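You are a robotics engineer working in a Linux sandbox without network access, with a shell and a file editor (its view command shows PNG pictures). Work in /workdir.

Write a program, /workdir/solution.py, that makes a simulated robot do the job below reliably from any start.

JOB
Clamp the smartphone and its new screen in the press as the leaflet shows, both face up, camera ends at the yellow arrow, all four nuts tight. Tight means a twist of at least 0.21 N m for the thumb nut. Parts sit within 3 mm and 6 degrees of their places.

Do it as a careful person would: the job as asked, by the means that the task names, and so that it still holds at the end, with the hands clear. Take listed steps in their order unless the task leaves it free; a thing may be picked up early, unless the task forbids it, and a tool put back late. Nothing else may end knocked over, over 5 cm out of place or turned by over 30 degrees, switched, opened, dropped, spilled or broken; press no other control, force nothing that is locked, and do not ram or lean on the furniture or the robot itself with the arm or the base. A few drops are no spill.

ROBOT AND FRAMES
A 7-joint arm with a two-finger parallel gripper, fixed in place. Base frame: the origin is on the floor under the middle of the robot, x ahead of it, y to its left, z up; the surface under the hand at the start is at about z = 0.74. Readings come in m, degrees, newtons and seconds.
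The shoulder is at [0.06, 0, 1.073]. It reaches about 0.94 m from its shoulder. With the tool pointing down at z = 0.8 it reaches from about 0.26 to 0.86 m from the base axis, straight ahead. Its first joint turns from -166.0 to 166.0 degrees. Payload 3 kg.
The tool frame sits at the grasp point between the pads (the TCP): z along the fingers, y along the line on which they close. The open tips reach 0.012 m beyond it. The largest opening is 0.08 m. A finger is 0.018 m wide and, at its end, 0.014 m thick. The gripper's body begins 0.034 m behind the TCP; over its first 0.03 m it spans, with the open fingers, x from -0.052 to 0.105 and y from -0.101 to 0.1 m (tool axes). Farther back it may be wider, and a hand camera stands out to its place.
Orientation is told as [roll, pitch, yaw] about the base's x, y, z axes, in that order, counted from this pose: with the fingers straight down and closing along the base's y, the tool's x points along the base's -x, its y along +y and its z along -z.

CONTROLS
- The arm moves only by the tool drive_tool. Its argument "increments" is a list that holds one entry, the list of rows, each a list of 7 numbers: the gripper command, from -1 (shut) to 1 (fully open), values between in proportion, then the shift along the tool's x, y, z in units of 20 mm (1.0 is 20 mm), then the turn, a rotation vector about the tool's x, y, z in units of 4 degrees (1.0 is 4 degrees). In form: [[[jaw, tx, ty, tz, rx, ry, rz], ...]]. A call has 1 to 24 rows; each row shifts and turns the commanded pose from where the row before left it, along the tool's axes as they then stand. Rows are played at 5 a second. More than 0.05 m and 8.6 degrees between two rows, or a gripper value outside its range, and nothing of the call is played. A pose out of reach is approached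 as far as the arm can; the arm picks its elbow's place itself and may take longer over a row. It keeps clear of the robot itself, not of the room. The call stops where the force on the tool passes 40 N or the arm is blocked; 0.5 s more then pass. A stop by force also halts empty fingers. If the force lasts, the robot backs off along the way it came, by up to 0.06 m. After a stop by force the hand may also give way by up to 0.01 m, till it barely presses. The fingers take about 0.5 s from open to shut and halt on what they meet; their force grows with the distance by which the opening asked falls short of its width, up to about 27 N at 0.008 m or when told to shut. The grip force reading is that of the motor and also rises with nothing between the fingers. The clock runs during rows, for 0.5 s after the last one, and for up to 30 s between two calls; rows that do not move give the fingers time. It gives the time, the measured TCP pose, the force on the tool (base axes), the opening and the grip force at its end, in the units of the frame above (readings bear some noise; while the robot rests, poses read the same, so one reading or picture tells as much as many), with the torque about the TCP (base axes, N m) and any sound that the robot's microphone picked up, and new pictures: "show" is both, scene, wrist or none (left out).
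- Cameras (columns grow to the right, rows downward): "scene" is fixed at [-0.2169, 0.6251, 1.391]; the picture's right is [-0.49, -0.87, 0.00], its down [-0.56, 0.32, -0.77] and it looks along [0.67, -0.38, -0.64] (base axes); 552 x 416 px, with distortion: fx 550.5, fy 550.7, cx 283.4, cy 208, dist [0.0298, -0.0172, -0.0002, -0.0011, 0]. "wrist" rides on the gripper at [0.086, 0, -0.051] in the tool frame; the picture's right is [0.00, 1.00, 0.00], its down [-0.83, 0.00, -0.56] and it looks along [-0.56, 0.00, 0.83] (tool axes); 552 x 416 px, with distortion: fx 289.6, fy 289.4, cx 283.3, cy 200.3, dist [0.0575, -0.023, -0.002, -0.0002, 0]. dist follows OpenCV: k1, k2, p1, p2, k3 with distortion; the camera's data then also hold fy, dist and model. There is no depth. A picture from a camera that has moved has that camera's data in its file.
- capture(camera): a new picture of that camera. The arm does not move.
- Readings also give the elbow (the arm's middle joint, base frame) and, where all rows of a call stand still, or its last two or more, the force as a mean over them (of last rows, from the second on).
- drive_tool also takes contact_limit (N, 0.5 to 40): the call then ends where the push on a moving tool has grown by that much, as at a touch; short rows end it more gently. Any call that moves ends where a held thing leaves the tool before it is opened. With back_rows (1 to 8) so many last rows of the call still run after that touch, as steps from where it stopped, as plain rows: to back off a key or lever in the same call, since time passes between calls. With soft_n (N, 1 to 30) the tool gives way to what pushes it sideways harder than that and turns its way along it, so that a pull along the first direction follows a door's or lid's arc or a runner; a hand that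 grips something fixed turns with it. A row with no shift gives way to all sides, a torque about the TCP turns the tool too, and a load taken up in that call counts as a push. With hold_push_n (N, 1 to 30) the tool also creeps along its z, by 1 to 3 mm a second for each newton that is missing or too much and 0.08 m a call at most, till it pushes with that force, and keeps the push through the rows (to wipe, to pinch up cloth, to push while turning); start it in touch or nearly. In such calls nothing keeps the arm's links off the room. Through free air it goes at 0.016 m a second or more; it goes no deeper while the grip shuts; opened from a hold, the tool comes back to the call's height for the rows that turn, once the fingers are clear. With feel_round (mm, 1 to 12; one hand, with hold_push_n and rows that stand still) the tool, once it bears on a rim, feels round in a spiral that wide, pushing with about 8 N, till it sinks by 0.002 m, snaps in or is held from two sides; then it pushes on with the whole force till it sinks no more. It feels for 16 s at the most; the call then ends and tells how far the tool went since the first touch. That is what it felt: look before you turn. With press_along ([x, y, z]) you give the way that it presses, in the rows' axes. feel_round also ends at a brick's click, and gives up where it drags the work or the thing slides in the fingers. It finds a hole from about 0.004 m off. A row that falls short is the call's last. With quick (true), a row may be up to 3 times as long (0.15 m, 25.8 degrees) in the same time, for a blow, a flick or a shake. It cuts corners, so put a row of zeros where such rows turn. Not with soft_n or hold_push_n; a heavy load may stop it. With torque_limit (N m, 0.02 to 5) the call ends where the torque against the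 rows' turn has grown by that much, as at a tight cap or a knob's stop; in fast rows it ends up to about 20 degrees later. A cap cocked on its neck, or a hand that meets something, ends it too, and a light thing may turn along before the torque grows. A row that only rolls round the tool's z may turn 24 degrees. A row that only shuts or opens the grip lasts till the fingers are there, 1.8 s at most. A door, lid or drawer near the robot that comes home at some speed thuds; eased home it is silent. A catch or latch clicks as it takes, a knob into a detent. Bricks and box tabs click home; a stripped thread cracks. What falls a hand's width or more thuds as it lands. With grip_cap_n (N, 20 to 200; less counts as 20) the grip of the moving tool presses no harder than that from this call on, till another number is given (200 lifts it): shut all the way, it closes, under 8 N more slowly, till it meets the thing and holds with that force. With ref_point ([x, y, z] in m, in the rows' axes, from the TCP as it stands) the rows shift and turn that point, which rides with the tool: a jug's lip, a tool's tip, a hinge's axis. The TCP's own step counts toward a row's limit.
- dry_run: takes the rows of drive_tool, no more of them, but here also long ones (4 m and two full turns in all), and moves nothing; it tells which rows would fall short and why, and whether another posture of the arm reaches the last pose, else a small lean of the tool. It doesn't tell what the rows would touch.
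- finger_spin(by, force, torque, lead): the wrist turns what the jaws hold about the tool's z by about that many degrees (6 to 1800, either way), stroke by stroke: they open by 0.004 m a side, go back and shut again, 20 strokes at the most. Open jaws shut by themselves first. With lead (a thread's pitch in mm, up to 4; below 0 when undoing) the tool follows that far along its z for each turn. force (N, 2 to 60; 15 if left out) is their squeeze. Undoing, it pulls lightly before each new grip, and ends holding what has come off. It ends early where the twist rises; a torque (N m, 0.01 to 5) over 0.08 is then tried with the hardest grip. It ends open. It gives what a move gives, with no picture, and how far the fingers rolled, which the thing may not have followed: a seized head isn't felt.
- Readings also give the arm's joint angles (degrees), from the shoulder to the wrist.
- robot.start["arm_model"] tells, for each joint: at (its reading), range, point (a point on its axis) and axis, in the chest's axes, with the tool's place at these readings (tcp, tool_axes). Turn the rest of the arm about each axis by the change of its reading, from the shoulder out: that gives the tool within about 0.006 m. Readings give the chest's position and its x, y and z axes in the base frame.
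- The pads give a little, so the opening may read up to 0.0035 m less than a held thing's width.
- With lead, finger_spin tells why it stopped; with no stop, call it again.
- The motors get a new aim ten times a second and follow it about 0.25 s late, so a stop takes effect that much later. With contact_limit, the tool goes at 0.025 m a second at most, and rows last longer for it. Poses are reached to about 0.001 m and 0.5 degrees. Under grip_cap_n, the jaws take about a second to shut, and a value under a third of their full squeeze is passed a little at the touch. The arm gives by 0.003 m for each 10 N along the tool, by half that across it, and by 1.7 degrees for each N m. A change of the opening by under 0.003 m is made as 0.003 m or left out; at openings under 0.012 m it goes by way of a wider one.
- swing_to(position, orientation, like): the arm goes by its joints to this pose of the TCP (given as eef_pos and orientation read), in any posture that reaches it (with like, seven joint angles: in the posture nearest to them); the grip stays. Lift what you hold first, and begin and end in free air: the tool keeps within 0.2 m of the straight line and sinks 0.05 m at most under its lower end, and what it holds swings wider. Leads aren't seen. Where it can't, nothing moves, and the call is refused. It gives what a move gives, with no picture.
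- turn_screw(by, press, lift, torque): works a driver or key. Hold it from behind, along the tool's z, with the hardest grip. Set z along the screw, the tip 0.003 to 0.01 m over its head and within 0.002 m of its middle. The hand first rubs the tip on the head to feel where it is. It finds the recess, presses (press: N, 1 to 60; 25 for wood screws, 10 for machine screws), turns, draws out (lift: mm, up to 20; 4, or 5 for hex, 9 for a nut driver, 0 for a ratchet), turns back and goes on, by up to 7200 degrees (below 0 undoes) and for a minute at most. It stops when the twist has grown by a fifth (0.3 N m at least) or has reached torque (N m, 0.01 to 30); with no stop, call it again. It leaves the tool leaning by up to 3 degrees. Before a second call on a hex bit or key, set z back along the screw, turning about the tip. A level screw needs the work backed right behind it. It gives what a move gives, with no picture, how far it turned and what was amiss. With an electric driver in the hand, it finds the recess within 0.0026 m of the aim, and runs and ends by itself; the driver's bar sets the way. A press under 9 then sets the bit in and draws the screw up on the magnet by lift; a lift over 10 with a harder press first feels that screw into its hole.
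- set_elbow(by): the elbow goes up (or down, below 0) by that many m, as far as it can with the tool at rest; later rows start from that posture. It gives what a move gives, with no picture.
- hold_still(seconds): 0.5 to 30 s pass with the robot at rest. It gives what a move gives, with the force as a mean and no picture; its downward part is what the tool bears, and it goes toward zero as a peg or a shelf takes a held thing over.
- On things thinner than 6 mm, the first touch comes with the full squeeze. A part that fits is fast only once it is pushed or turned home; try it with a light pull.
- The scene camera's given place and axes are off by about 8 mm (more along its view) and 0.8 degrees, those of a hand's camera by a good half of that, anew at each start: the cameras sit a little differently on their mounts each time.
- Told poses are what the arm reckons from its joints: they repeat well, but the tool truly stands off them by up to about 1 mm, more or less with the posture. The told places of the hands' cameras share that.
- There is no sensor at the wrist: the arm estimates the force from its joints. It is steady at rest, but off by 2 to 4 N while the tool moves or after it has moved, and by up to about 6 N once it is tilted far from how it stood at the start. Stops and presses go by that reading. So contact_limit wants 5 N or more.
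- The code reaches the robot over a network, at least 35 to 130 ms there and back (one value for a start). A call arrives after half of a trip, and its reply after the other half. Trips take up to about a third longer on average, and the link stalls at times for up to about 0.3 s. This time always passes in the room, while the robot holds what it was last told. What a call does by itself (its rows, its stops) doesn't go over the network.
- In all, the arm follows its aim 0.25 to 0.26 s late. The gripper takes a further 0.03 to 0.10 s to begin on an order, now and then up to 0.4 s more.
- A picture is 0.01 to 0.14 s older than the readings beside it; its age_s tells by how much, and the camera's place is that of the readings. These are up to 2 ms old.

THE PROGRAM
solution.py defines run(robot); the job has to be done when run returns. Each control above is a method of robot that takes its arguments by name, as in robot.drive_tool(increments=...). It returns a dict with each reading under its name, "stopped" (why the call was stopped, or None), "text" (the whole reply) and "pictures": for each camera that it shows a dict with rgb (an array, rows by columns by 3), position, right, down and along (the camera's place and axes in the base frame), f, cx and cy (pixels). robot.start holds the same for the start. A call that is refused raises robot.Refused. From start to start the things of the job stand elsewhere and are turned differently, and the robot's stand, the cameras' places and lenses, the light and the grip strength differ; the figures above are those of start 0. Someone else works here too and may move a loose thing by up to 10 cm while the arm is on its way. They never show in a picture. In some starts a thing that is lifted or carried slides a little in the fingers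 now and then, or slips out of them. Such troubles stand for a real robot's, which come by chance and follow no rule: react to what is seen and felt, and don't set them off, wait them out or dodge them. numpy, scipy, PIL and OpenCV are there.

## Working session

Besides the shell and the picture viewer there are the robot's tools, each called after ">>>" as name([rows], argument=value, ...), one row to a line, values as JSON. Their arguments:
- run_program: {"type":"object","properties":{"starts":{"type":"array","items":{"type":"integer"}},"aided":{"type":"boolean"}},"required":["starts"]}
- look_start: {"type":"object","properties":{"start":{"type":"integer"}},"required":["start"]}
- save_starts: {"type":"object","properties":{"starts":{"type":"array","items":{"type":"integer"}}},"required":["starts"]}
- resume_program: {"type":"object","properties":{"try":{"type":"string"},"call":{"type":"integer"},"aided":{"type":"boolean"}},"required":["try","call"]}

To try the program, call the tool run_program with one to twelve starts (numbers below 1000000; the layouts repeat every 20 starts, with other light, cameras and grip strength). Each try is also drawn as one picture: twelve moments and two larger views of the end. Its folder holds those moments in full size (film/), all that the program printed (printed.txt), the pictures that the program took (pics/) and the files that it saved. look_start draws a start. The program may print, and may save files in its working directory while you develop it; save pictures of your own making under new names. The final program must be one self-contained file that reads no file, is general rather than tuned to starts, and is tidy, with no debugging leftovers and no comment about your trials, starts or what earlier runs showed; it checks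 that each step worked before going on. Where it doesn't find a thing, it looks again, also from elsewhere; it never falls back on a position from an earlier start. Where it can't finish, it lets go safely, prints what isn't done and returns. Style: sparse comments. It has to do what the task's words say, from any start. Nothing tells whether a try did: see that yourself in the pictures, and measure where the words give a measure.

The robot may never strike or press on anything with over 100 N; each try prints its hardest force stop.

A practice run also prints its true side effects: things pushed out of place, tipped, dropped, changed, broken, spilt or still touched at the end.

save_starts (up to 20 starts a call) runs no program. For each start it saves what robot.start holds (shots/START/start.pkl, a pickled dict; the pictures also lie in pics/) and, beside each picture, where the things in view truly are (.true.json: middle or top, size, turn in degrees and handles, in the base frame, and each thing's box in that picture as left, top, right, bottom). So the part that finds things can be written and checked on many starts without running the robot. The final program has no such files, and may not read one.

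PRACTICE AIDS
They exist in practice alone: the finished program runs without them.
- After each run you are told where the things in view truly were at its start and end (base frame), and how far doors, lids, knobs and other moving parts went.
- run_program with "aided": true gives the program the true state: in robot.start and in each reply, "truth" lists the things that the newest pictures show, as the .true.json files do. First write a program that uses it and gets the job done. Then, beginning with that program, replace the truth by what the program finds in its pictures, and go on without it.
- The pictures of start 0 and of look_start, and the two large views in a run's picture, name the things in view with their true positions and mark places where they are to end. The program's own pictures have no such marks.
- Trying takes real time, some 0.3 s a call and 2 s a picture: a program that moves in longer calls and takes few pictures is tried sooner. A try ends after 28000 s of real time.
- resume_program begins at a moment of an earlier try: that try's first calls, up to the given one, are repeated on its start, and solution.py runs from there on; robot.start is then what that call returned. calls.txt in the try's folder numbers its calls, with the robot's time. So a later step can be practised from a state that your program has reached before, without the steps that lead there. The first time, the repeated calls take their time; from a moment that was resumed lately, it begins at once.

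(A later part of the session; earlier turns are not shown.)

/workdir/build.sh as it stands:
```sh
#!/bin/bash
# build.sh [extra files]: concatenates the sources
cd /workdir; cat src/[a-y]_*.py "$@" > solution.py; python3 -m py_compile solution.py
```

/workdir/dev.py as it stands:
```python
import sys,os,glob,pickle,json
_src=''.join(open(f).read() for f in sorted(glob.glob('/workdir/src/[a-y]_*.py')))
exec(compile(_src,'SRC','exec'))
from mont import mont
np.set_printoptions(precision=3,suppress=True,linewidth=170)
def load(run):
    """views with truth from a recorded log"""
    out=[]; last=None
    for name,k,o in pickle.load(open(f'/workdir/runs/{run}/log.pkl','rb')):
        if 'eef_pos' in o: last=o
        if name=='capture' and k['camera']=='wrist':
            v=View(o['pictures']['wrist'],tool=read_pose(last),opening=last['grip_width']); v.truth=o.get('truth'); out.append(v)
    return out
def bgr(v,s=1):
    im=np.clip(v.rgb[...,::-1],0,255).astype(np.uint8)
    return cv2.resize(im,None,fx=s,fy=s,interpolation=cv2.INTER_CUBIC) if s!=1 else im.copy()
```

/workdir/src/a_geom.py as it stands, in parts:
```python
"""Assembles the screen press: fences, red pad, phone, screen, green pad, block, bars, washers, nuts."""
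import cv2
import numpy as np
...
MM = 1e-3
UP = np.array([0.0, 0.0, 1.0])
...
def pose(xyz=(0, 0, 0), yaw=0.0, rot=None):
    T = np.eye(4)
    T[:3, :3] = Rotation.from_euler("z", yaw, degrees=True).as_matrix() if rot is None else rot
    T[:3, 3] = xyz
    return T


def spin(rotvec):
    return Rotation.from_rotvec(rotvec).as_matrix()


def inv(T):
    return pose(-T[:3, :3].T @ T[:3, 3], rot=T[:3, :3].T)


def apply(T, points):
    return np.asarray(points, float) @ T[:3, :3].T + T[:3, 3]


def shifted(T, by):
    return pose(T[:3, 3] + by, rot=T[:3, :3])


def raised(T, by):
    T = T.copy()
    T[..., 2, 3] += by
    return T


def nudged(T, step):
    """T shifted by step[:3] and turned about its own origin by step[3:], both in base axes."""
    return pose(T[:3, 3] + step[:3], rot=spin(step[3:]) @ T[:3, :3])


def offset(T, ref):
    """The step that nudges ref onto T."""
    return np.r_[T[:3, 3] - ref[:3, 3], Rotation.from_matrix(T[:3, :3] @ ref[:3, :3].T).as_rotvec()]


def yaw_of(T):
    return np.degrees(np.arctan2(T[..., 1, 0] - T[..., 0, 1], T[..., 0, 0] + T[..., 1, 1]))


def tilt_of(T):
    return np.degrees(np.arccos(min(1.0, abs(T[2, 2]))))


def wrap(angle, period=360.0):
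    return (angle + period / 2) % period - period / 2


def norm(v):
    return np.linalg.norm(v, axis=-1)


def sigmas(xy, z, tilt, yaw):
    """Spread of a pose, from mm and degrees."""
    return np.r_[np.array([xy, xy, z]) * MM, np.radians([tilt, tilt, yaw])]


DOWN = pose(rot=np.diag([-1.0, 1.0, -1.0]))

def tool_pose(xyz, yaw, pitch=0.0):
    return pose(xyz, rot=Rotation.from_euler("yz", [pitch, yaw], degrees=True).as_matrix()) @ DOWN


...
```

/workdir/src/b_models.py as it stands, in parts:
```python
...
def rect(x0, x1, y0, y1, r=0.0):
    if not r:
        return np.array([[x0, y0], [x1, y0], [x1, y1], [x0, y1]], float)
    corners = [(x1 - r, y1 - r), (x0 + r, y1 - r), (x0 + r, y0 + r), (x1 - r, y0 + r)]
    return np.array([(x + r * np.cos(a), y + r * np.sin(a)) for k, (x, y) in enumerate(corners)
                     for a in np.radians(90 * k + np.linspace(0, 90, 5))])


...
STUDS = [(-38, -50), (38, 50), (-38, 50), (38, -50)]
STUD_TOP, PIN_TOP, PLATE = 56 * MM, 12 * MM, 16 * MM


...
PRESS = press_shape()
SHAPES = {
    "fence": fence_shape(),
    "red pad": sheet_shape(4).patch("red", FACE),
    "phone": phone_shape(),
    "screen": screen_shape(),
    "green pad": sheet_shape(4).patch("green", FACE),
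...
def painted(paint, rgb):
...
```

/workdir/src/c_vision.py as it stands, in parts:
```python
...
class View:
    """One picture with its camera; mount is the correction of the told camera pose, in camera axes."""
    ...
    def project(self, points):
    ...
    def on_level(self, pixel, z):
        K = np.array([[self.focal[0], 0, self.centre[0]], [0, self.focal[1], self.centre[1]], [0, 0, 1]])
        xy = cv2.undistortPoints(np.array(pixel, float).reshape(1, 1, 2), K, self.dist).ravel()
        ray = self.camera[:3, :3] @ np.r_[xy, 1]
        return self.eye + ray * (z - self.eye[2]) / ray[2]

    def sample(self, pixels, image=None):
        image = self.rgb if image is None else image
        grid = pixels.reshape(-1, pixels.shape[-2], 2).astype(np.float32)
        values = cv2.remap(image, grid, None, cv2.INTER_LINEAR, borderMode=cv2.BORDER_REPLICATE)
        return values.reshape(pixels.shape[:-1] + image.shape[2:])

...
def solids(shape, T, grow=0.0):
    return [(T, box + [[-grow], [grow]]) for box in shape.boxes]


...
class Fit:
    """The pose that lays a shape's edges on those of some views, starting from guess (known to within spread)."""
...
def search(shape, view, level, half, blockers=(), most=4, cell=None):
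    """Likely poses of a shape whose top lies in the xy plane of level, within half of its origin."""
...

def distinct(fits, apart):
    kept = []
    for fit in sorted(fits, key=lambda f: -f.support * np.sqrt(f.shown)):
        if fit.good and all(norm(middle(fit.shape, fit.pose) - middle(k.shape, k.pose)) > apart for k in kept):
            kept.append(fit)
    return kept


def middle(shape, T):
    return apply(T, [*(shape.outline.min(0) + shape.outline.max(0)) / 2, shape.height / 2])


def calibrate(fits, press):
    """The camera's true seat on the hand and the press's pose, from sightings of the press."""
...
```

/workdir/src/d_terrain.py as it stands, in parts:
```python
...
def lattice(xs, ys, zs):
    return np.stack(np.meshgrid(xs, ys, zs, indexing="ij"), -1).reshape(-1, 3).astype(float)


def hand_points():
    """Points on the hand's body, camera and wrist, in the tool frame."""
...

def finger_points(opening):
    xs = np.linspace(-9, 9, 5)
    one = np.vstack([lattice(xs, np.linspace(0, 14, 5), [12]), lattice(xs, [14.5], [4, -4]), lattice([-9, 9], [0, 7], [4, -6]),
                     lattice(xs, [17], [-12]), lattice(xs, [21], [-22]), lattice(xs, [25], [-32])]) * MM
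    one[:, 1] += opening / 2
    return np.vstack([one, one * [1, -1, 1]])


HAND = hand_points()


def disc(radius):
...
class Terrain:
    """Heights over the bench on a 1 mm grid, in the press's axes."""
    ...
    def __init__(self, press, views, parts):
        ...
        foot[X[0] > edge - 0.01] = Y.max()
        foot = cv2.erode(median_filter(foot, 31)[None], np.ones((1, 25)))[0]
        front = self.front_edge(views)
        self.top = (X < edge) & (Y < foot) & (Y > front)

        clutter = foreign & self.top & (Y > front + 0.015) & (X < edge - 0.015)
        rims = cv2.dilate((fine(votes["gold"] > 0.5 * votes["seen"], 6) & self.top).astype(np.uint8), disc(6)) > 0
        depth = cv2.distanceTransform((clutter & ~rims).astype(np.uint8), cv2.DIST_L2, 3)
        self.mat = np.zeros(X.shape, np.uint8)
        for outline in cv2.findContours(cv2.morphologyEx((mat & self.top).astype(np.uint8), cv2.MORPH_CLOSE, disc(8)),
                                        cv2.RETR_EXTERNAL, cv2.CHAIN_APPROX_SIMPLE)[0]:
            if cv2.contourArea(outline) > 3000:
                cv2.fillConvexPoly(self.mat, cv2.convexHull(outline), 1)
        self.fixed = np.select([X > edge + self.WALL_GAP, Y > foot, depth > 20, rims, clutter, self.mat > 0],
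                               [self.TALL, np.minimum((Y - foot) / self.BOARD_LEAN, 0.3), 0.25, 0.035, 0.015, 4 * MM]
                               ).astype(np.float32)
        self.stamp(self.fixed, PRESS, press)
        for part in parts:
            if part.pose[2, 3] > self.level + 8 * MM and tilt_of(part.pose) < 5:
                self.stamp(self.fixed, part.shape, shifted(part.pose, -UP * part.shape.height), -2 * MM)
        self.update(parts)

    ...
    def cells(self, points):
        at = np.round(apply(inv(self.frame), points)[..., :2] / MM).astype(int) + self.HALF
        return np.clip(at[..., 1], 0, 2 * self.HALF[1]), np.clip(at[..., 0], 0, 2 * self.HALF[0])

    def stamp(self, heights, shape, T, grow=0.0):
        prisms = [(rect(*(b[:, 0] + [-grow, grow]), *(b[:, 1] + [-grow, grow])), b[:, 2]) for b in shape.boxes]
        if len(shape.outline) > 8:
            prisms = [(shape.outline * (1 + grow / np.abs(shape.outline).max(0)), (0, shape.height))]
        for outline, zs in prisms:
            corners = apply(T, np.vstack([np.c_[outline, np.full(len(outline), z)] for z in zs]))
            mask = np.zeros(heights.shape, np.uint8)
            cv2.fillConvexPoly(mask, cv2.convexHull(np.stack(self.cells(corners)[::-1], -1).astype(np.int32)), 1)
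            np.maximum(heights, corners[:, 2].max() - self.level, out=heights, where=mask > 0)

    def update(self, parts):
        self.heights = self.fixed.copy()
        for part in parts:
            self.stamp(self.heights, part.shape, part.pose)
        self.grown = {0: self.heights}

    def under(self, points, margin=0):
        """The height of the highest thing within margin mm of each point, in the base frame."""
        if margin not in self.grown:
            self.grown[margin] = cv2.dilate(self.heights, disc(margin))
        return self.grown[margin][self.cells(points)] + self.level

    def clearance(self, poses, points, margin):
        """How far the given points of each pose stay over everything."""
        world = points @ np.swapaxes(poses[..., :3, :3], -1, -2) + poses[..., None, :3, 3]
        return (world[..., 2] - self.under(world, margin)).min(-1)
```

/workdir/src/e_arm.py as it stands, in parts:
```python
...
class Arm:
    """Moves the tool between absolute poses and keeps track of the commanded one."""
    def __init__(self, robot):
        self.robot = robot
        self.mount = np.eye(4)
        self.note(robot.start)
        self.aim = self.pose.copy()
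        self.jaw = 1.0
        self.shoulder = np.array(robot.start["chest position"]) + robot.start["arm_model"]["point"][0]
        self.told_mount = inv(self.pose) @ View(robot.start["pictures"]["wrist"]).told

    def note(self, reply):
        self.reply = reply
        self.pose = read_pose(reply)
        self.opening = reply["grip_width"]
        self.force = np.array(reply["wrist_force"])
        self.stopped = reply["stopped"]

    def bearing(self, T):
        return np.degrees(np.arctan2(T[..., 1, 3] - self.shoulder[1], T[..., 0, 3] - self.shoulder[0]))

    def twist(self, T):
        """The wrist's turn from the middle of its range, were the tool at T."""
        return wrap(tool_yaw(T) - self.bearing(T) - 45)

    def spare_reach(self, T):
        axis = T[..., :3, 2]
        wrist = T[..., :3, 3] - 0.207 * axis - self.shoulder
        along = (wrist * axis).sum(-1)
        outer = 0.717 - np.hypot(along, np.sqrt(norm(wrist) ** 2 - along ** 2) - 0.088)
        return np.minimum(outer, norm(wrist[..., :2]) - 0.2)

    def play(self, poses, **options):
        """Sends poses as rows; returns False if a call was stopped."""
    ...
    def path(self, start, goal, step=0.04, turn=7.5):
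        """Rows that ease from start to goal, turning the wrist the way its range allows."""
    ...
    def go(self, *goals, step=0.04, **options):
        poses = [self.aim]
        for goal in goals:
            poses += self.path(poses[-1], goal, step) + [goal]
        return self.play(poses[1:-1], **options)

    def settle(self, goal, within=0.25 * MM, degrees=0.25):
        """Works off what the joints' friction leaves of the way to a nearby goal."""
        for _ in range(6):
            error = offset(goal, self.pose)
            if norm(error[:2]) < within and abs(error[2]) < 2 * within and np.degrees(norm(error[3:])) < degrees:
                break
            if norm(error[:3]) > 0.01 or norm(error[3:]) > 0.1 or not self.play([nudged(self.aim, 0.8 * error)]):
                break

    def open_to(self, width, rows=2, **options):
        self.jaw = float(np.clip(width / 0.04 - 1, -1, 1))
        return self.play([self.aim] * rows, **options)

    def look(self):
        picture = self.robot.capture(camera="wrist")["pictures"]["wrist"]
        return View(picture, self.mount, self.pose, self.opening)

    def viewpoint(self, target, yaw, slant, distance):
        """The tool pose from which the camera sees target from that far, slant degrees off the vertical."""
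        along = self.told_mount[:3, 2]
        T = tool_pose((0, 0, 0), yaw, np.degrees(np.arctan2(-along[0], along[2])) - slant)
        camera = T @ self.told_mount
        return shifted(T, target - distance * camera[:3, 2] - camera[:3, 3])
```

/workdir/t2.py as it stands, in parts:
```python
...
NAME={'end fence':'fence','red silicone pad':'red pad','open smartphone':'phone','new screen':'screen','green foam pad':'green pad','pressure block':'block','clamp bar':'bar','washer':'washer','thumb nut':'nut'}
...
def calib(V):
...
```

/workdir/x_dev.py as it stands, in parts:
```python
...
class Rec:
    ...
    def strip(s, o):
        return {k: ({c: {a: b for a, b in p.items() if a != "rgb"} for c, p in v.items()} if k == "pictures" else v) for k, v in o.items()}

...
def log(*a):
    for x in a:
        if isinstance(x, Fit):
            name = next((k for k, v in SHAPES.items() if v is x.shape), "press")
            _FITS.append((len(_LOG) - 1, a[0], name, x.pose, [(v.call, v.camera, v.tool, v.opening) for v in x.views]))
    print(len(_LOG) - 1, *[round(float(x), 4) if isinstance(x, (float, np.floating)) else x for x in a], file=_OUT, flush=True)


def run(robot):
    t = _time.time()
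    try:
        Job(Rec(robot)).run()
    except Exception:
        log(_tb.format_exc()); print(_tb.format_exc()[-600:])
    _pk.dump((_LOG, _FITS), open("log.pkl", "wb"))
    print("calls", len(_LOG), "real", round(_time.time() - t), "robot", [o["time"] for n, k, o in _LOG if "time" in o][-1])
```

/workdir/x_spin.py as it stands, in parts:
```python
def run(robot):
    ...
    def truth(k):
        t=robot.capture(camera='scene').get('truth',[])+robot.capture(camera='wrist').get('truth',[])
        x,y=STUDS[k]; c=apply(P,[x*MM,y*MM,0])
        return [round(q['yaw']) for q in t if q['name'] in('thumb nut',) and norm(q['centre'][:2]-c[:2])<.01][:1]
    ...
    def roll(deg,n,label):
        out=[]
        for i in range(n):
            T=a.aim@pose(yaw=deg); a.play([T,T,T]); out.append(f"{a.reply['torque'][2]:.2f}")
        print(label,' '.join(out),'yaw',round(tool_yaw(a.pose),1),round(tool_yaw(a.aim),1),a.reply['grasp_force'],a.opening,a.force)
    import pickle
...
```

>>> resume_program(try="013_start20", call=762, aided=true)

```text
start 20: the program ran to its end; ended at 1508 s after 249 calls; force stops 0; side effects: none; picture: runs/014_start20/film.png
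truly, at the start (base frame, m): end fence middle [0.357, 0.33, 0.75], turned -104.0 degrees; end fence middle [0.441, 0.267, 0.75], turned -166.0 degrees; red silicone pad middle [0.402, 0.572, 0.753], turned -46.0 degrees; open smartphone middle [0.337, 0.51, 0.754], turned -46.0 degrees; new screen middle [0.273, 0.449, 0.752], turned -46.0 degrees; green foam pad middle [0.746, 0.238, 0.753], turned -50.0 degrees; pressure block middle [0.679, 0.181, 0.755], turned -50.0 degrees; clamp bar middle [0.388, 0.125, 0.745], turned 39.0 degrees; clamp bar middle [0.305, 0.246, 0.745], turned 52.0 degrees; washer middle [0.17, 0.438, 0.752], turned -46.0 degrees; washer middle [0.199, 0.408, 0.752], turned -46.0 degrees; washer middle [0.228, 0.377, 0.752], turned -46.0 degrees; washer middle [0.257, 0.347, 0.752], turned -46.0 degrees; thumb nut middle [0.466, 0.185, 0.747], turned 141.0 degrees; thumb nut middle [0.576, 0.099, 0.751], turned 144.0 degrees; thumb nut middle [0.517, 0.125, 0.751], turned 127.0 degrees
truly, at the end (base frame, m): end fence middle [0.47, 0.402, 0.766], turned 135.0 degrees; end fence middle [0.564, 0.308, 0.766], turned -45.0 degrees; red silicone pad middle [0.517, 0.355, 0.758], turned -45.0 degrees; open smartphone middle [0.517, 0.356, 0.763], turned -45.0 degrees; new screen middle [0.517, 0.354, 0.768], turned -45.0 degrees; green foam pad middle [0.517, 0.355, 0.771], turned -45.0 degrees; pressure block middle [0.517, 0.356, 0.777], turned -45.0 degrees; clamp bar middle [0.491, 0.382, 0.786], turned -45.0 degrees; clamp bar middle [0.545, 0.329, 0.786], turned -45.0 degrees; washer middle [0.509, 0.293, 0.792], turned -92.0 degrees; washer middle [0.455, 0.346, 0.792], turned -77.0 degrees; washer middle [0.579, 0.364, 0.792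], turned -78.0 degrees; washer middle [0.525, 0.417, 0.792], turned -61.0 degrees; thumb nut middle [0.526, 0.417, 0.8], turned 105.0 degrees; thumb nut middle [0.455, 0.347, 0.8], turned 99.0 degrees; thumb nut middle [0.509, 0.293, 0.8], turned 113.0 degrees
[120]
[113]
```

```bash
cd /workdir && python3 - <<'E'
import pickle,numpy as np
np.set_printoptions(precision=2,suppress=True,linewidth=170)
o=pickle.load(open('runs/014_start20/out.pkl','rb'))
for k,v in o.items():
    print(k); t=v[:,2].reshape(-1,20); print(t); print('mean',t.mean(0)); print('sd',t.std(0)); print('yaw',v[:20,1].round(0))
E
```

```text
free
[[ 0.03  0.13  0.05  0.13  0.13  0.09  0.02  0.09  0.16 -0.02  0.05  0.13  0.06  0.08  0.22  0.07 -0.04  0.13  0.1   0.06]
 [ 0.06  0.06  0.13  0.05  0.    0.08  0.03  0.02  0.1   0.01 -0.01  0.1   0.13  0.11  0.07  0.12  0.03  0.1   0.2   0.15]
 [ 0.01  0.03  0.   -0.01  0.03  0.09  0.1   0.04 -0.05  0.02  0.   -0.05 -0.05  0.08  0.07  0.16 -0.04  0.02  0.16  0.1 ]
 [ 0.05  0.04  0.09 -0.03 -0.01 -0.03  0.02  0.07  0.08  0.06  0.02  0.    0.02  0.    0.14  0.04  0.11  0.09 -0.02  0.07]
 [-0.02 -0.02 -0.01 -0.03 -0.01  0.08  0.15  0.05 -0.04  0.13  0.16  0.06 -0.02  0.06  0.12  0.05  0.05  0.07  0.04  0.06]]
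mean [0.03 0.05 0.05 0.02 0.03 0.06 0.06 0.05 0.05 0.04 0.04 0.05 0.03 0.07 0.12 0.09 0.02 0.08 0.1  0.09]
sd [0.03 0.05 0.05 0.06 0.05 0.05 0.05 0.02 0.08 0.05 0.06 0.07 0.06 0.04 0.06 0.05 0.06 0.04 0.08 0.03]
yaw [126. 122. 118. 114. 110. 106. 102.  99.  94.  90.  94.  98. 102. 106. 110. 114. 118. 122. 126. 130.]
held
[[ 0.09  0.21  0.22  0.24  0.1   0.19  0.19  0.32  0.39  0.39 -0.04  0.12 -0.22 -0.24 -0.12 -0.07  0.02  0.   -0.03  0.13]
 [ 0.16  0.18  0.27  0.24  0.17  0.3   0.3   0.29  0.35  0.49 -0.06 -0.12 -0.08 -0.11 -0.13 -0.17 -0.06  0.04 -0.04 -0.01]
 [ 0.18  0.3   0.21  0.25  0.29  0.19  0.43  0.43  0.51  0.34 -0.2  -0.32 -0.18 -0.17 -0.19 -0.19 -0.16 -0.03 -0.07 -0.1 ]
 [ 0.03  0.08  0.21  0.36  0.41  0.29  0.19  0.52  0.52  0.39 -0.17 -0.22 -0.23 -0.22 -0.14  0.01 -0.08 -0.21 -0.08 -0.16]
 [ 0.22  0.26  0.21  0.28  0.17  0.2   0.25  0.36  0.37  0.42 -0.17 -0.23 -0.26 -0.3  -0.1  -0.09 -0.18 -0.13 -0.06 -0.03]
 [ 0.11  0.24  0.18  0.23  0.29  0.38  0.34  0.38  0.41  0.39 -0.05 -0.27 -0.1  -0.12 -0.18 -0.06 -0.18 -0.14 -0.05 -0.09]
 [ 0.21  0.2   0.25  0.34  0.34  0.3   0.35  0.46  0.52  0.44 -0.03 -0.27 -0.07 -0.08 -0.05 -0.03  0.   -0.03  0.07 -0.06]]
mean [ 0.14  0.21  0.22  0.28  0.25  0.26  0.29  0.39  0.44  0.41 -0.1  -0.19 -0.16 -0.18 -0.13 -0.09 -0.09 -0.07 -0.04 -0.05]
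sd [0.06 0.06 0.03 0.05 0.1  0.07 0.08 0.07 0.07 0.04 0.07 0.14 0.07 0.07 0.04 0.07 0.08 0.08 0.05 0.08]
yaw [127. 123. 119. 114. 110. 107. 103.  99.  95.  91.  94.  98. 102. 106. 110. 114. 118. 122. 126. 130.]
```

```bash
cd /workdir && python3 - <<'E'
s=open('src/a_geom.py').read()
s=s.replace('''def nudged(T, step):''','''def backed(T, by):
    """T drawn back along its own z."""
    return T @ pose([0, 0, -by])


def nudged(T, step):''')
s=s.replace('''def wrap(angle''','''def levelled(T):
    return pose(T[:3, 3], yaw_of(T))


def heading(angle):
    return np.array([np.cos(np.radians(angle)), np.sin(np.radians(angle)), 0 * angle]).T


def wrap(angle''')
s=s.replace('''def tool_pose(xyz, yaw, pitch=0.0):
    return pose(xyz, rot=Rotation.from_euler("yz", [pitch, yaw], degrees=True).as_matrix()) @ DOWN
''','''def tool_pose(xyz, yaw, pitch=0.0, roll=0.0):
    """One pose of the tool, or many if the angles are arrays."""
    angles = np.stack(np.broadcast_arrays(pitch, roll, yaw), -1)
    T = np.tile(np.eye(4), angles.shape[:-1] + (1, 1))
    T[..., :3, :3], T[..., :3, 3] = Rotation.from_euler("yxz", angles, degrees=True).as_matrix(), xyz
    return T @ DOWN
''')
open('src/a_geom.py','w').write(s)

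s=open('src/c_vision.py').read()
s=s.replace('''def distinct(fits, apart):''','''def best_fit(shape, guess, view, blockers, spread, reach):
    """A fit that starts from a part lying as guessed, and from leaning ones if that is poor."""
    fit = Fit(shape, guess, [view], spread, blockers, reach)
    if fit.support > 0.85 or fit.paint < 0.5:
        return fit
    top = apply(guess, [0, 0, shape.height])
    leans = [spin(heading(a) * np.radians(7 if shape.period else 22)) for a in range(0, 360, 60)]
    others = [Fit(shape, pose(top + R @ (guess[:3, 3] - top), rot=R @ guess[:3, :3]), [view],
                  np.maximum(spread, sigmas(5, 5, 10, 5)), blockers, reach) for R in leans]
    other = max(others, key=lambda f: f.support)
    return other if other.support > fit.support + 0.08 else fit


def distinct(fits, apart):''')
open('src/c_vision.py','w').write(s)

s=open('src/d_terrain.py').read()
s=s.replace('''        for part in parts:
            if part.pose[2, 3] > self.level + 8 * MM and tilt_of(part.pose) < 5:
                self.stamp(self.fixed, part.shape, shifted(part.pose, -UP * part.shape.height), -2 * MM)
''','')
s=s.replace('''    def stamp(self, heights, shape, T, grow=0.0):
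        prisms = [(rect(*(b[:, 0] + [-grow, grow]), *(b[:, 1] + [-grow, grow])), b[:, 2]) for b in shape.boxes]
        if len(shape.outline) > 8:
            prisms = [(shape.outline * (1 + grow / np.abs(shape.outline).max(0)), (0, shape.height))]
''','''    def stamp(self, heights, shape, T):
        prisms = [(rect(*b[:, 0], *b[:, 1]), b[:, 2]) for b in shape.boxes]
        if len(shape.outline) > 8:
            prisms = [(shape.outline, (0, shape.height))]
''')
s=s.replace('''        self.mat = np.zeros(X.shape, np.uint8)
''','''        mats = np.zeros(X.shape, np.uint8)
''').replace("cv2.fillConvexPoly(self.mat,","cv2.fillConvexPoly(mats,").replace("self.mat > 0","mats > 0")
s=s.replace('''    def update(self, parts):
        self.heights = self.fixed.copy()
        for part in parts:
            self.stamp(self.heights, part.shape, part.pose)
        self.grown = {0: self.heights}
''','''    def update(self, parts, bumps=()):
        """Adds the parts as they lie, and the points at which the fingers have met something."""
        self.heights = self.fixed.copy()
        for part in parts:
            self.stamp(self.heights, part.shape, part.pose)
        for points in bumps:
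            np.maximum.at(self.heights, self.cells(points), points[:, 2] - self.level)
        self.grown = {0: self.heights}
''')
s=s.replace('''def finger_points(opening):
    xs = np.linspace(-9, 9, 5)
    one = np.vstack([lattice(xs, np.linspace(0, 14, 5), [12]),''','''def finger_points(opening):
    xs = np.linspace(-9, 9, 7)
    one = np.vstack([lattice(xs, np.linspace(0, 14, 6), [12]),''')
s=s.replace("HAND = hand_points()\n","HAND = hand_points()\nTIPS = 12 * MM\n")
open('src/d_terrain.py','w').write(s)

s=open('src/e_arm.py').read()
s=s.replace('''        self.told_mount = inv(self.pose) @ View(robot.start["pictures"]["wrist"]).told
''','''        self.told_mount = inv(self.pose) @ self.look().told
''')
s=s.replace("        self.force = np.array(reply[\"wrist_force\"])\n","")
s=s.replace('''    def settle(self, goal, within=0.25 * MM, degrees=0.25):
        """Works off what the joints' friction leaves of the way to a nearby goal."""
        for _ in range(6):
            error = offset(goal, self.pose)
            if norm(error[:2]) < within and abs(error[2]) < 2 * within and np.degrees(norm(error[3:])) < degrees:
                break
''','''    def feel_to(self, goal, step=0.01):
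        """Goes towards goal until something is in the way; gives the distance that is left."""
        left = np.inf
        for _ in range(4):
            arrived = self.go(goal, step=step, contact_limit=7)
            before, left = left, norm(goal[:3, 3] - self.pose[:3, 3])
            if arrived or left < 0.003 or left > before - 0.001:
                break
        return left

    def settle(self, goal, within=0.35 * MM):
        """Works off what the joints' friction leaves of the way to a nearby goal."""
        for _ in range(4):
            error = offset(goal, self.pose)
            if norm(error[:2]) < within and abs(error[2]) < 2 * within and norm(error[3:]) < 18 * within:
                break
''')
s=s.replace('''    def open_to(self, width, rows=2, **options):
        self.jaw = float(np.clip(width / 0.04 - 1, -1, 1))
        return self.play([self.aim] * rows, **options)
''','''    def set_jaw(self, width):
        self.jaw = float(np.clip(width / 0.04 - 1, -1, 1))

    def open_to(self, width):
        self.set_jaw(width)
        self.play([self.aim] * 4)

    def adopt(self, reply):
        """Takes over from a call that moved the tool by itself."""
        self.note(reply)
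        self.aim = self.pose.copy()
''')
open('src/e_arm.py','w').write(s)
E
cat > src/f_grips.py <<'E'


# ---------------------------------------------------------------- the job, and ways to hold its parts

class Part:
    def __init__(self, kind, T):
        self.kind, self.shape, self.pose = kind, SHAPES[kind], T


class Seat:
    """A part's place in the press (mm). Its guides begin at the height entry; it may come to rest slack too high."""

    def __init__(self, kind, x, y, z, entry, yaw=0, slack=0):
        self.kind, self.shape = kind, SHAPES[kind]
        self.pose, self.depth, self.slack = pose(np.array([x, y, z]) * MM, yaw), entry - z * MM, slack * MM
        self.done = False


def leaflet_steps():
    sheets = zip(SHEETS, (0, 4, 11, 13, 17))
    return ([Seat("fence", -72, 0, 0, PIN_TOP), Seat("fence", 72, 0, 0, PIN_TOP, 180)]
            + [Seat(kind, 0, 0, z, SHAPES["fence"].height) for kind, z in sheets]
            + [Seat("bar", x, 0, 25, STUD_TOP) for x in (-38, 38)]
            + [Seat("washer", x, y, 35, STUD_TOP) for x, y in STUDS]
            + [Seat("nut", x, y, 37, STUD_TOP, slack=8) for x, y in STUDS])


class Hold:
    """The ways to grip a kind of part, plainest first, as tool poses in its frame.

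    In mm: its width, the fingertips' height over its underside, and how far off its middle they may be.
    """

    def __init__(self, width, tips, yaws, span=0, roll=8):
        self.width = width * MM
        alongs = np.linspace(-span, span, 2 * round(span / 6) + 1)
        yaw, along, pitch, roll, gap = np.array(np.meshgrid(
            yaws, alongs, np.arange(-30, 31, 5), np.arange(-roll, roll + 1, 2), (6, 3.5, 1.5))).reshape(5, -1)
        cost = np.abs(along) / 12 + np.abs(pitch) / 5 + np.abs(roll) / 1.5 + (6 - gap) ** 2 / 5
        height = tips - width / 2 * np.abs(np.sin(np.radians(roll)))
        poses = backed(tool_pose((heading(yaw) * along[:, None] + UP * height[:, None]) * MM, yaw, pitch, roll), TIPS)
        order = np.argsort(cost, kind="stable")
        self.poses, self.costs, self.openings = poses[order], cost[order], (width + 2 * gap[order]) * MM


SHEETS = ("red pad", "phone", "screen", "green pad", "block")
ROUND = np.arange(0, 360, 15)
HOLDS = {
    "fence": Hold(19, 5, (90, 270), 18),
    "red pad": Hold(59, -1, (0, 180), 48),
    "phone": Hold(59, 0, (0, 180), 48),
    "screen": Hold(59, -2, (0, 180), 48),
    "green pad": Hold(59, -1, (0, 180), 48),
    "block": Hold(59, 0, (0, 180), 48),
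    "bar": Hold(22, 1.5, (90, 270), 54, 14),
    "washer": Hold(18, -3, ROUND, roll=0),
    "nut": Hold(28, 2.5, ROUND),
}
RESTS = {"fence": 0, "bar": 0, "nut": 2 * MM}
STANDS = 11 * MM

Grip = namedtuple("Grip", "cost pose opening bite turn")
Push = namedtuple("Push", "start by")


class Planner:
    """Chooses grips, pushes and ways that are in reach and keep the hand off everything else."""

    def __init__(self, arm, terrain, press):
        self.arm, self.terrain, self.press = arm, terrain, press

    def free(self, poses):
        return (self.arm.spare_reach(poses) > 0) & (self.terrain.clearance(poses, HAND, 3) > 3 * MM)

    def strain(self, poses):
        return np.maximum(np.abs(self.arm.twist(poses)) - 90, 0) / 30

    def can_place(self, poses, width):
        return self.free(poses) & (self.terrain.clearance(poses, finger_points(width + 0.006), 1) > -0.01)

    def grip(self, part, seat, most=None):
        """The plainest grip by which a part can be taken where it lies and set in its seat."""
        hold, best = HOLDS[part.kind], None
        for first in range(0, most or len(hold.poses), 400):
            if best and best.cost <= hold.costs[first]:
                break
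            for opening in np.unique(hold.openings):
                index = first + np.flatnonzero(hold.openings[first:first + 400] == opening)
                best = min(filter(None, [best, *self.grips(part, seat, index, opening)]), key=lambda g: g.cost, default=None)
        return best

    def grips(self, part, seat, index, opening):
        hold, shape, arm = HOLDS[part.kind], part.shape, self.arm
        at = part.pose @ hold.poses[index]
        fingers = np.vstack([finger_points(opening), finger_points(hold.width - MM)])
        lift = np.maximum(0, 0.6 * MM - self.terrain.clearance(at, fingers, 1))
        at = raised(at, lift)
        local = inv(part.pose) @ at
        bite = shape.height - (local[:, 2] @ [0, 0, TIPS, 1] + np.abs(local[:, 2, 1]) * hold.width / 2)
        cost = hold.costs[index] + lift / 0.002 + self.strain(at)
        keep = np.flatnonzero(bite > np.clip(0.4 * shape.height - MM, 0.3 * MM, 4 * MM))
        keep = keep[self.free(at[keep])]
        for back in (0.015, 0.035):
            near = backed(at[keep], back)
            keep = keep[self.free(near) & (self.terrain.clearance(near, fingers, 1) > 0)]
        for turn in np.arange(0, 360, shape.period or 30) if len(keep) else ():
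            to = self.press @ seat.pose @ pose(yaw=turn) @ local[keep]
            total = cost[keep] + self.strain(to) + np.abs(arm.twist(to) - arm.twist(at[keep])) / 200
            total += np.abs(arm.twist(at[keep]) - arm.twist(arm.aim)) / 300
            fine = np.flatnonzero(self.can_place(to, hold.width))
            if len(fine):
                k = fine[total[fine].argmin()]
                yield Grip(total[k], local[keep[k]], opening, bite[keep[k]], turn)

    def push(self, part, seat):
        """The first of up to three straight pushes that bring a part to where it can be gripped."""
        places, tried = [(levelled(part.pose), None)], []
        for _ in range(3):
            options = [(shifted(T, push.by), first or push) for T, first in places for push in self.pushes(part.shape, T)]
            places = []
            for T, first in sorted(options, key=lambda o: norm(o[0][:3, 3] - part.pose[:3, 3])):
                if all(norm(T[:3, 3] - other) > 0.015 for other in tried):
                    tried.append(T[:3, 3])
                    places.append((T, first))
                    if all(self.grip(Part(part.kind, shifted(T, share * first.by)), seat, 400)
                           for share in (0, -0.01 / norm(first.by))):
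                        return first
        return None

    def pushes(self, shape, T):
        lengths = np.arange(0, 0.135, 0.005)
        centre = middle(shape, T)
        outline = apply(T, np.c_[shape.outline, np.zeros(len(shape.outline))]) - centre
        rim = np.vstack([(1 - t) * outline + t * np.roll(outline, 1, 0) for t in np.arange(0, 1, 0.1)])
        rim[:, :2] -= 0.003 * np.sign(rim @ T[:3, :2]) @ T[:2, :2].T
        turn, pitch, aside = np.array(np.meshgrid((0, 90, 180, 270), (0, -10, 10, -20, 20), (0, -3, 3))).reshape(3, -1)
        for angle in yaw_of(T) + np.arange(0, 360, 90 if shape.period else 45):
            way = heading(angle)
            places = centre + rim + lengths[:, None, None] * way
            slides = (self.terrain.under(places) < T[2, 3] + 2 * MM) & self.terrain.top[self.terrain.cells(places)]
            behind = (outline @ way).min() - np.where(turn % 180, 0.019, 0.014) - np.abs(pitch) * 0.15 * MM
            tips = centre + behind[:, None] * way + aside[:, None] * MM * heading(angle + 90)
            tips[:, 2] = T[2, 3] + 2 * MM + 0.009 * np.abs(np.sin(np.radians(pitch)))
            starts = backed(tool_pose(tips, angle + turn, pitch), TIPS)
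            poses = np.repeat(starts[:, None], len(lengths), 1)
            poses[..., :3, 3] += lengths[:, None] * way
            fine = self.free(poses) & (self.terrain.clearance(poses, finger_points(0), 1) > 0) & slides.all(1)
            fine = np.cumprod(fine, 1) > 0
            cost = np.abs(pitch) / 5 + np.abs(aside) + self.strain(starts)
            for k in range(6, len(lengths), 4):
                if fine[:, k].any():
                    yield Push(starts[np.where(fine[:, k], cost, np.inf).argmin()], lengths[k] * way)

    def way(self, goal, load=()):
        """Poses that lead to goal at a height where the hand and its load clear everything."""
        arm = self.arm
        points = np.vstack([HAND, finger_points(arm.opening), *load])
        start, hub = arm.aim, apply(self.press, [0, -0.08, 0])
        height, ways = max(start[2, 3], goal[2, 3]), []
        for via in ([], [pose(hub, rot=T[:3, :3]) for T in (start, goal)]):
            stops = [raised(T, height - T[2, 3]) for T in (start, *via, goal)]
            poses = np.array([T for a, b in zip(stops, stops[1:]) for T in arm.path(a, b, 0.006, 2)])
            lift = np.clip(0.01 - self.terrain.clearance(poses, points, 3).min(), 0, 0.2)
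            cost = lift + 0.05 * len(via) + (arm.spare_reach(raised(poses, lift)).min() < -0.002)
            ways.append((cost, [*(raised(T, lift) for T in stops), goal]))
        return min(ways, key=lambda w: w[0])[1]
E
sed -i 's/^import cv2$/from collections import namedtuple\n\nimport cv2/' src/a_geom.py
cat > src/g_job.py <<'E'


# ---------------------------------------------------------------- keeping track of the bench

class Trouble(Exception):
    """A step didn't go as it should."""


class Bench:
    """Finds the press and the loose parts, and takes the hand around among them."""

    def __init__(self, robot, seats):
        self.robot, self.arm, self.seats = robot, Arm(robot), seats
        self.press = self.planner = None
        self.loose, self.bumps, self.ghosts = [], [], []

    def travel(self, goal, load=()):
        stops = self.planner.way(goal, load) if self.planner else [goal]
        if not self.arm.go(*stops):
            raise Trouble(f"stopped on the way ({self.arm.stopped})")

    def look_from(self, target, yaw, slant, distance):
        """A picture of target, from the viewpoint in reach that is nearest to the wanted one."""
        arm = self.arm
        outwards = arm.bearing(pose(target))
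        for share in np.linspace(0, 1, 9):
            T = arm.viewpoint(target, yaw + share * wrap(outwards - yaw), slant + share * (45 - slant), distance)
            if arm.spare_reach(T) > 0.015:
                break
        try:
            self.travel(T)
        except Trouble as trouble:
            log("view", trouble)  # DEV
        return arm.look()

    def look_over(self, x, y, turn, slant, distance, z=-PLATE):
        return self.look_from(apply(self.press, [x, y, z]), yaw_of(self.press) + turn, slant, distance)

    def find_press(self):
        scene = View(self.robot.start["pictures"]["scene"])
        centre = scene.on_level(scene.centre, BENCH_HEIGHT + PLATE)
        outwards = self.arm.bearing(pose(centre))
        for aside, turn, distance in ((0, 0, 0.5), (0.15, 20, 0.42), (-0.15, -20, 0.42), (0, 40, 0.36)):
            target = centre + aside * heading(outwards + 90)
            view = self.look_from(target, outwards + turn, 0, distance)
            fits = [Fit(PRESS, T, [view], sigmas(5, 6, 0.5, 3)) for T in search(PRESS, view, pose(target), (0.3, 0.3))]
            for fit in distinct(fits, 0.05):
                if self.gauge_press(fit):
                    return
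        raise Trouble("the press wasn't found")

    def gauge_press(self, first):
        """Looks at the press from all round, which also gives the camera's true seat."""
        fits, self.press, self.arm.mount = [first], first.pose, np.eye(4)
        for turn, slant, distance in ((90, 5, 0.32), (20, 30, 0.2), (90, 45, 0.2), (180, 45, 0.24), (180, 10, 0.22)):
            view = self.look_over(0, 0, turn, slant, distance, 0.02)
            fit = Fit(PRESS, self.press, [view], sigmas(4, 5, 0.6, 1), reach=9)
            log("cal", fit)  # DEV
            if fit.good:
                fits.append(fit)
                self.arm.mount, self.press = calibrate(fits, self.press)
        return len(fits) > 3

    def fitted(self):
        return [Part(s.kind, self.press @ s.pose) for s in self.seats if s.done]

    def others(self, part=None):
        return [p for p in self.loose + self.fitted() if p is not part]

    def set_apart(self, part=None):
        """From now on, plans treat everything but this part as in the way."""
        self.planner.terrain.update(self.others(part), self.bumps)

    def blockers(self, point, parts):
        near = [p for p in parts if norm(p.pose[:2, 3] - point[:2]) < p.shape.radius + 0.1]
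        return solids(PRESS, self.press) + [b for p in near for b in solids(p.shape, p.pose, -0.5 * MM)]

    def plausible(self, kind, fit):
        x, y, z = apply(inv(self.press), middle(fit.shape, fit.pose))
        if not (fit.good and fit.shown > 0.6 and -0.52 < x < 0.38 and -0.3 < y < 0.18 and -0.026 < z < 0.075):
            return False
        taken = [p for p in self.fitted() + self.ghosts if p.kind == kind]
        if any(norm(p.pose[:2, 3] - fit.pose[:2, 3]) < 0.012 for p in taken):
            return False
        view, outline = fit.views[0], fit.shape.outline
        around = apply(fit.pose, np.c_[outline * (1 + 0.012 / norm(outline))[:, None], np.zeros(len(outline))])
        rgb = view.sample(view.project(around))
        return abs(x) < 0.13 and abs(y) < 0.09 or (painted("wood", rgb) | painted("blue", rgb)).mean() > 0.3

    def detect(self, kind, view, height, half):
        shape = SHAPES[kind]
        level = self.press @ pose([0, 0, height + shape.height])
        level[:3, 3] = view.on_level(view.centre, level[2, 3])
        blockers = solids(PRESS, self.press)
        fits = [best_fit(shape, T, view, blockers, sigmas(4, 4, 3, 4), 4) for T in search(shape, view, level, half, most=8)]
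        return [fit for fit in fits if self.plausible(kind, fit)]

    def survey(self, seat, effort=0):
        """Finds all loose parts anew; with effort, from other places and with more looks for the seat's part."""
        turn = 90 + (0, 25, -25)[effort % 3]
        wide = [self.look_over(-0.08, -0.05, 90, 0, 0.5)]
        views = [self.look_over(x, -0.05, turn, 0, 0.36) for x in (-0.3, 0.17)]
        found = {kind: [] for kind in SHAPES}
        for kind in {s.kind for s in self.seats if not s.done}:
            for view in views:
                found[kind] += self.detect(kind, view, RESTS.get(kind, STANDS) - PLATE, (0.3, 0.25))
        if self.planner:
            view = self.look_over(0, 0, turn, 10, 0.26)
            for height in np.arange(-PLATE, STUD_TOP, 0.015):
                found[seat.kind] += self.detect(seat.kind, view, height, (0.15, 0.12))
        for x, y in ((0.22, 0.03), (0.2, -0.15), (0, -0.15), (-0.25, -0.15), (-0.25, 0.03)) if effort else ():
            view = self.look_over(x, y, turn, 15, 0.25)
            found[seat.kind] += self.detect(seat.kind, view, 0.004 - PLATE, (0.2, 0.16))
        self.loose = []
        for kind, fits in found.items():
            wanted = sum(s.kind == kind and not s.done for s in self.seats)
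            fits = distinct(fits, 0.014)
            for fit in fits: log("found", kind, fit)  # DEV
            self.loose += [Part(kind, fit.pose) for fit in fits[:wanted]]
        self.planner = Planner(self.arm, Terrain(self.press, wide + views, self.others()), self.press)

    def spot(self, part, view):
        """The part in a close picture, near where it is thought to lie."""
        shape, blockers = part.shape, self.blockers(part.pose[:3, 3], self.others(part))
        level = raised(levelled(part.pose), shape.height)
        guesses = [part.pose] + search(shape, view, level, (0.012, 0.012), blockers, 2)
        fits = [best_fit(shape, T, view, blockers, sigmas(6, 4, 2, 3), 9) for T in guesses]
        return max((fit for fit in fits if fit.good and fit.shown > 0.4), key=lambda f: f.support, default=None)

    def pinpoint(self, part, tool):
        """Measures a part from two places on the tool's way to it; tool is given in the part's frame."""
        arm, shape = self.arm, part.shape
        self.set_apart()
        self.travel(backed(part.pose @ tool, 0.1))
        fit = self.spot(part, arm.look())
        log("far", fit)  # DEV
        if not fit:
            raise Trouble(f"the {part.kind} isn't where it was")
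        self.travel(backed(shifted(part.pose, fit.pose[:3, 3] - part.pose[:3, 3]) @ tool, 0.04))
        blockers = self.blockers(part.pose[:3, 3], self.others(part))
        fit = Fit(shape, fit.pose, [*fit.views, arm.look()], sigmas(4, 4, 3, 2), blockers, 9)
        log("near", fit)  # DEV
        if not fit.good:
            raise Trouble(f"the {part.kind} isn't where it was")
        T = fit.pose if shape.period else fit.pose @ pose(yaw=yaw_of(part.pose) - yaw_of(fit.pose))
        part.pose = levelled(T) if tilt_of(T) < (1.5 if shape.period else 4) else T
        self.set_apart(part)


# ---------------------------------------------------------------- doing the job

class Job(Bench):
    def __init__(self, robot):
        super().__init__(robot, leaflet_steps())
        self.held = None

    def choose(self, seat):
        """The loose part that is easiest to grip for this seat; if none can be gripped, one is pushed free."""
        options = []
        for part in [p for p in self.loose if p.kind == seat.kind]:
            self.set_apart(part)
            options.append((part, self.planner.grip(part, seat)))
        if not options:
            raise Trouble(f"no {seat.kind} was found")
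        return min(options, key=lambda o: o[1].cost if o[1] else np.inf)

    def push_free(self, part, seat):
        arm = self.arm
        self.set_apart(part)
        push = self.planner.push(part, seat)
        if push:
            self.pinpoint(part, inv(part.pose) @ pose(part.pose[:3, 3] + 0.02 * UP, rot=push.start[:3, :3]))
            push = self.planner.push(part, seat)
        if not push:
            raise Trouble(f"the {part.kind} lies where the hand can't get at it")
        log("push", apply(inv(self.press), push.start[:3, 3]) * 1e3, push.by @ self.press[:3, :3] * 1e3)  # DEV
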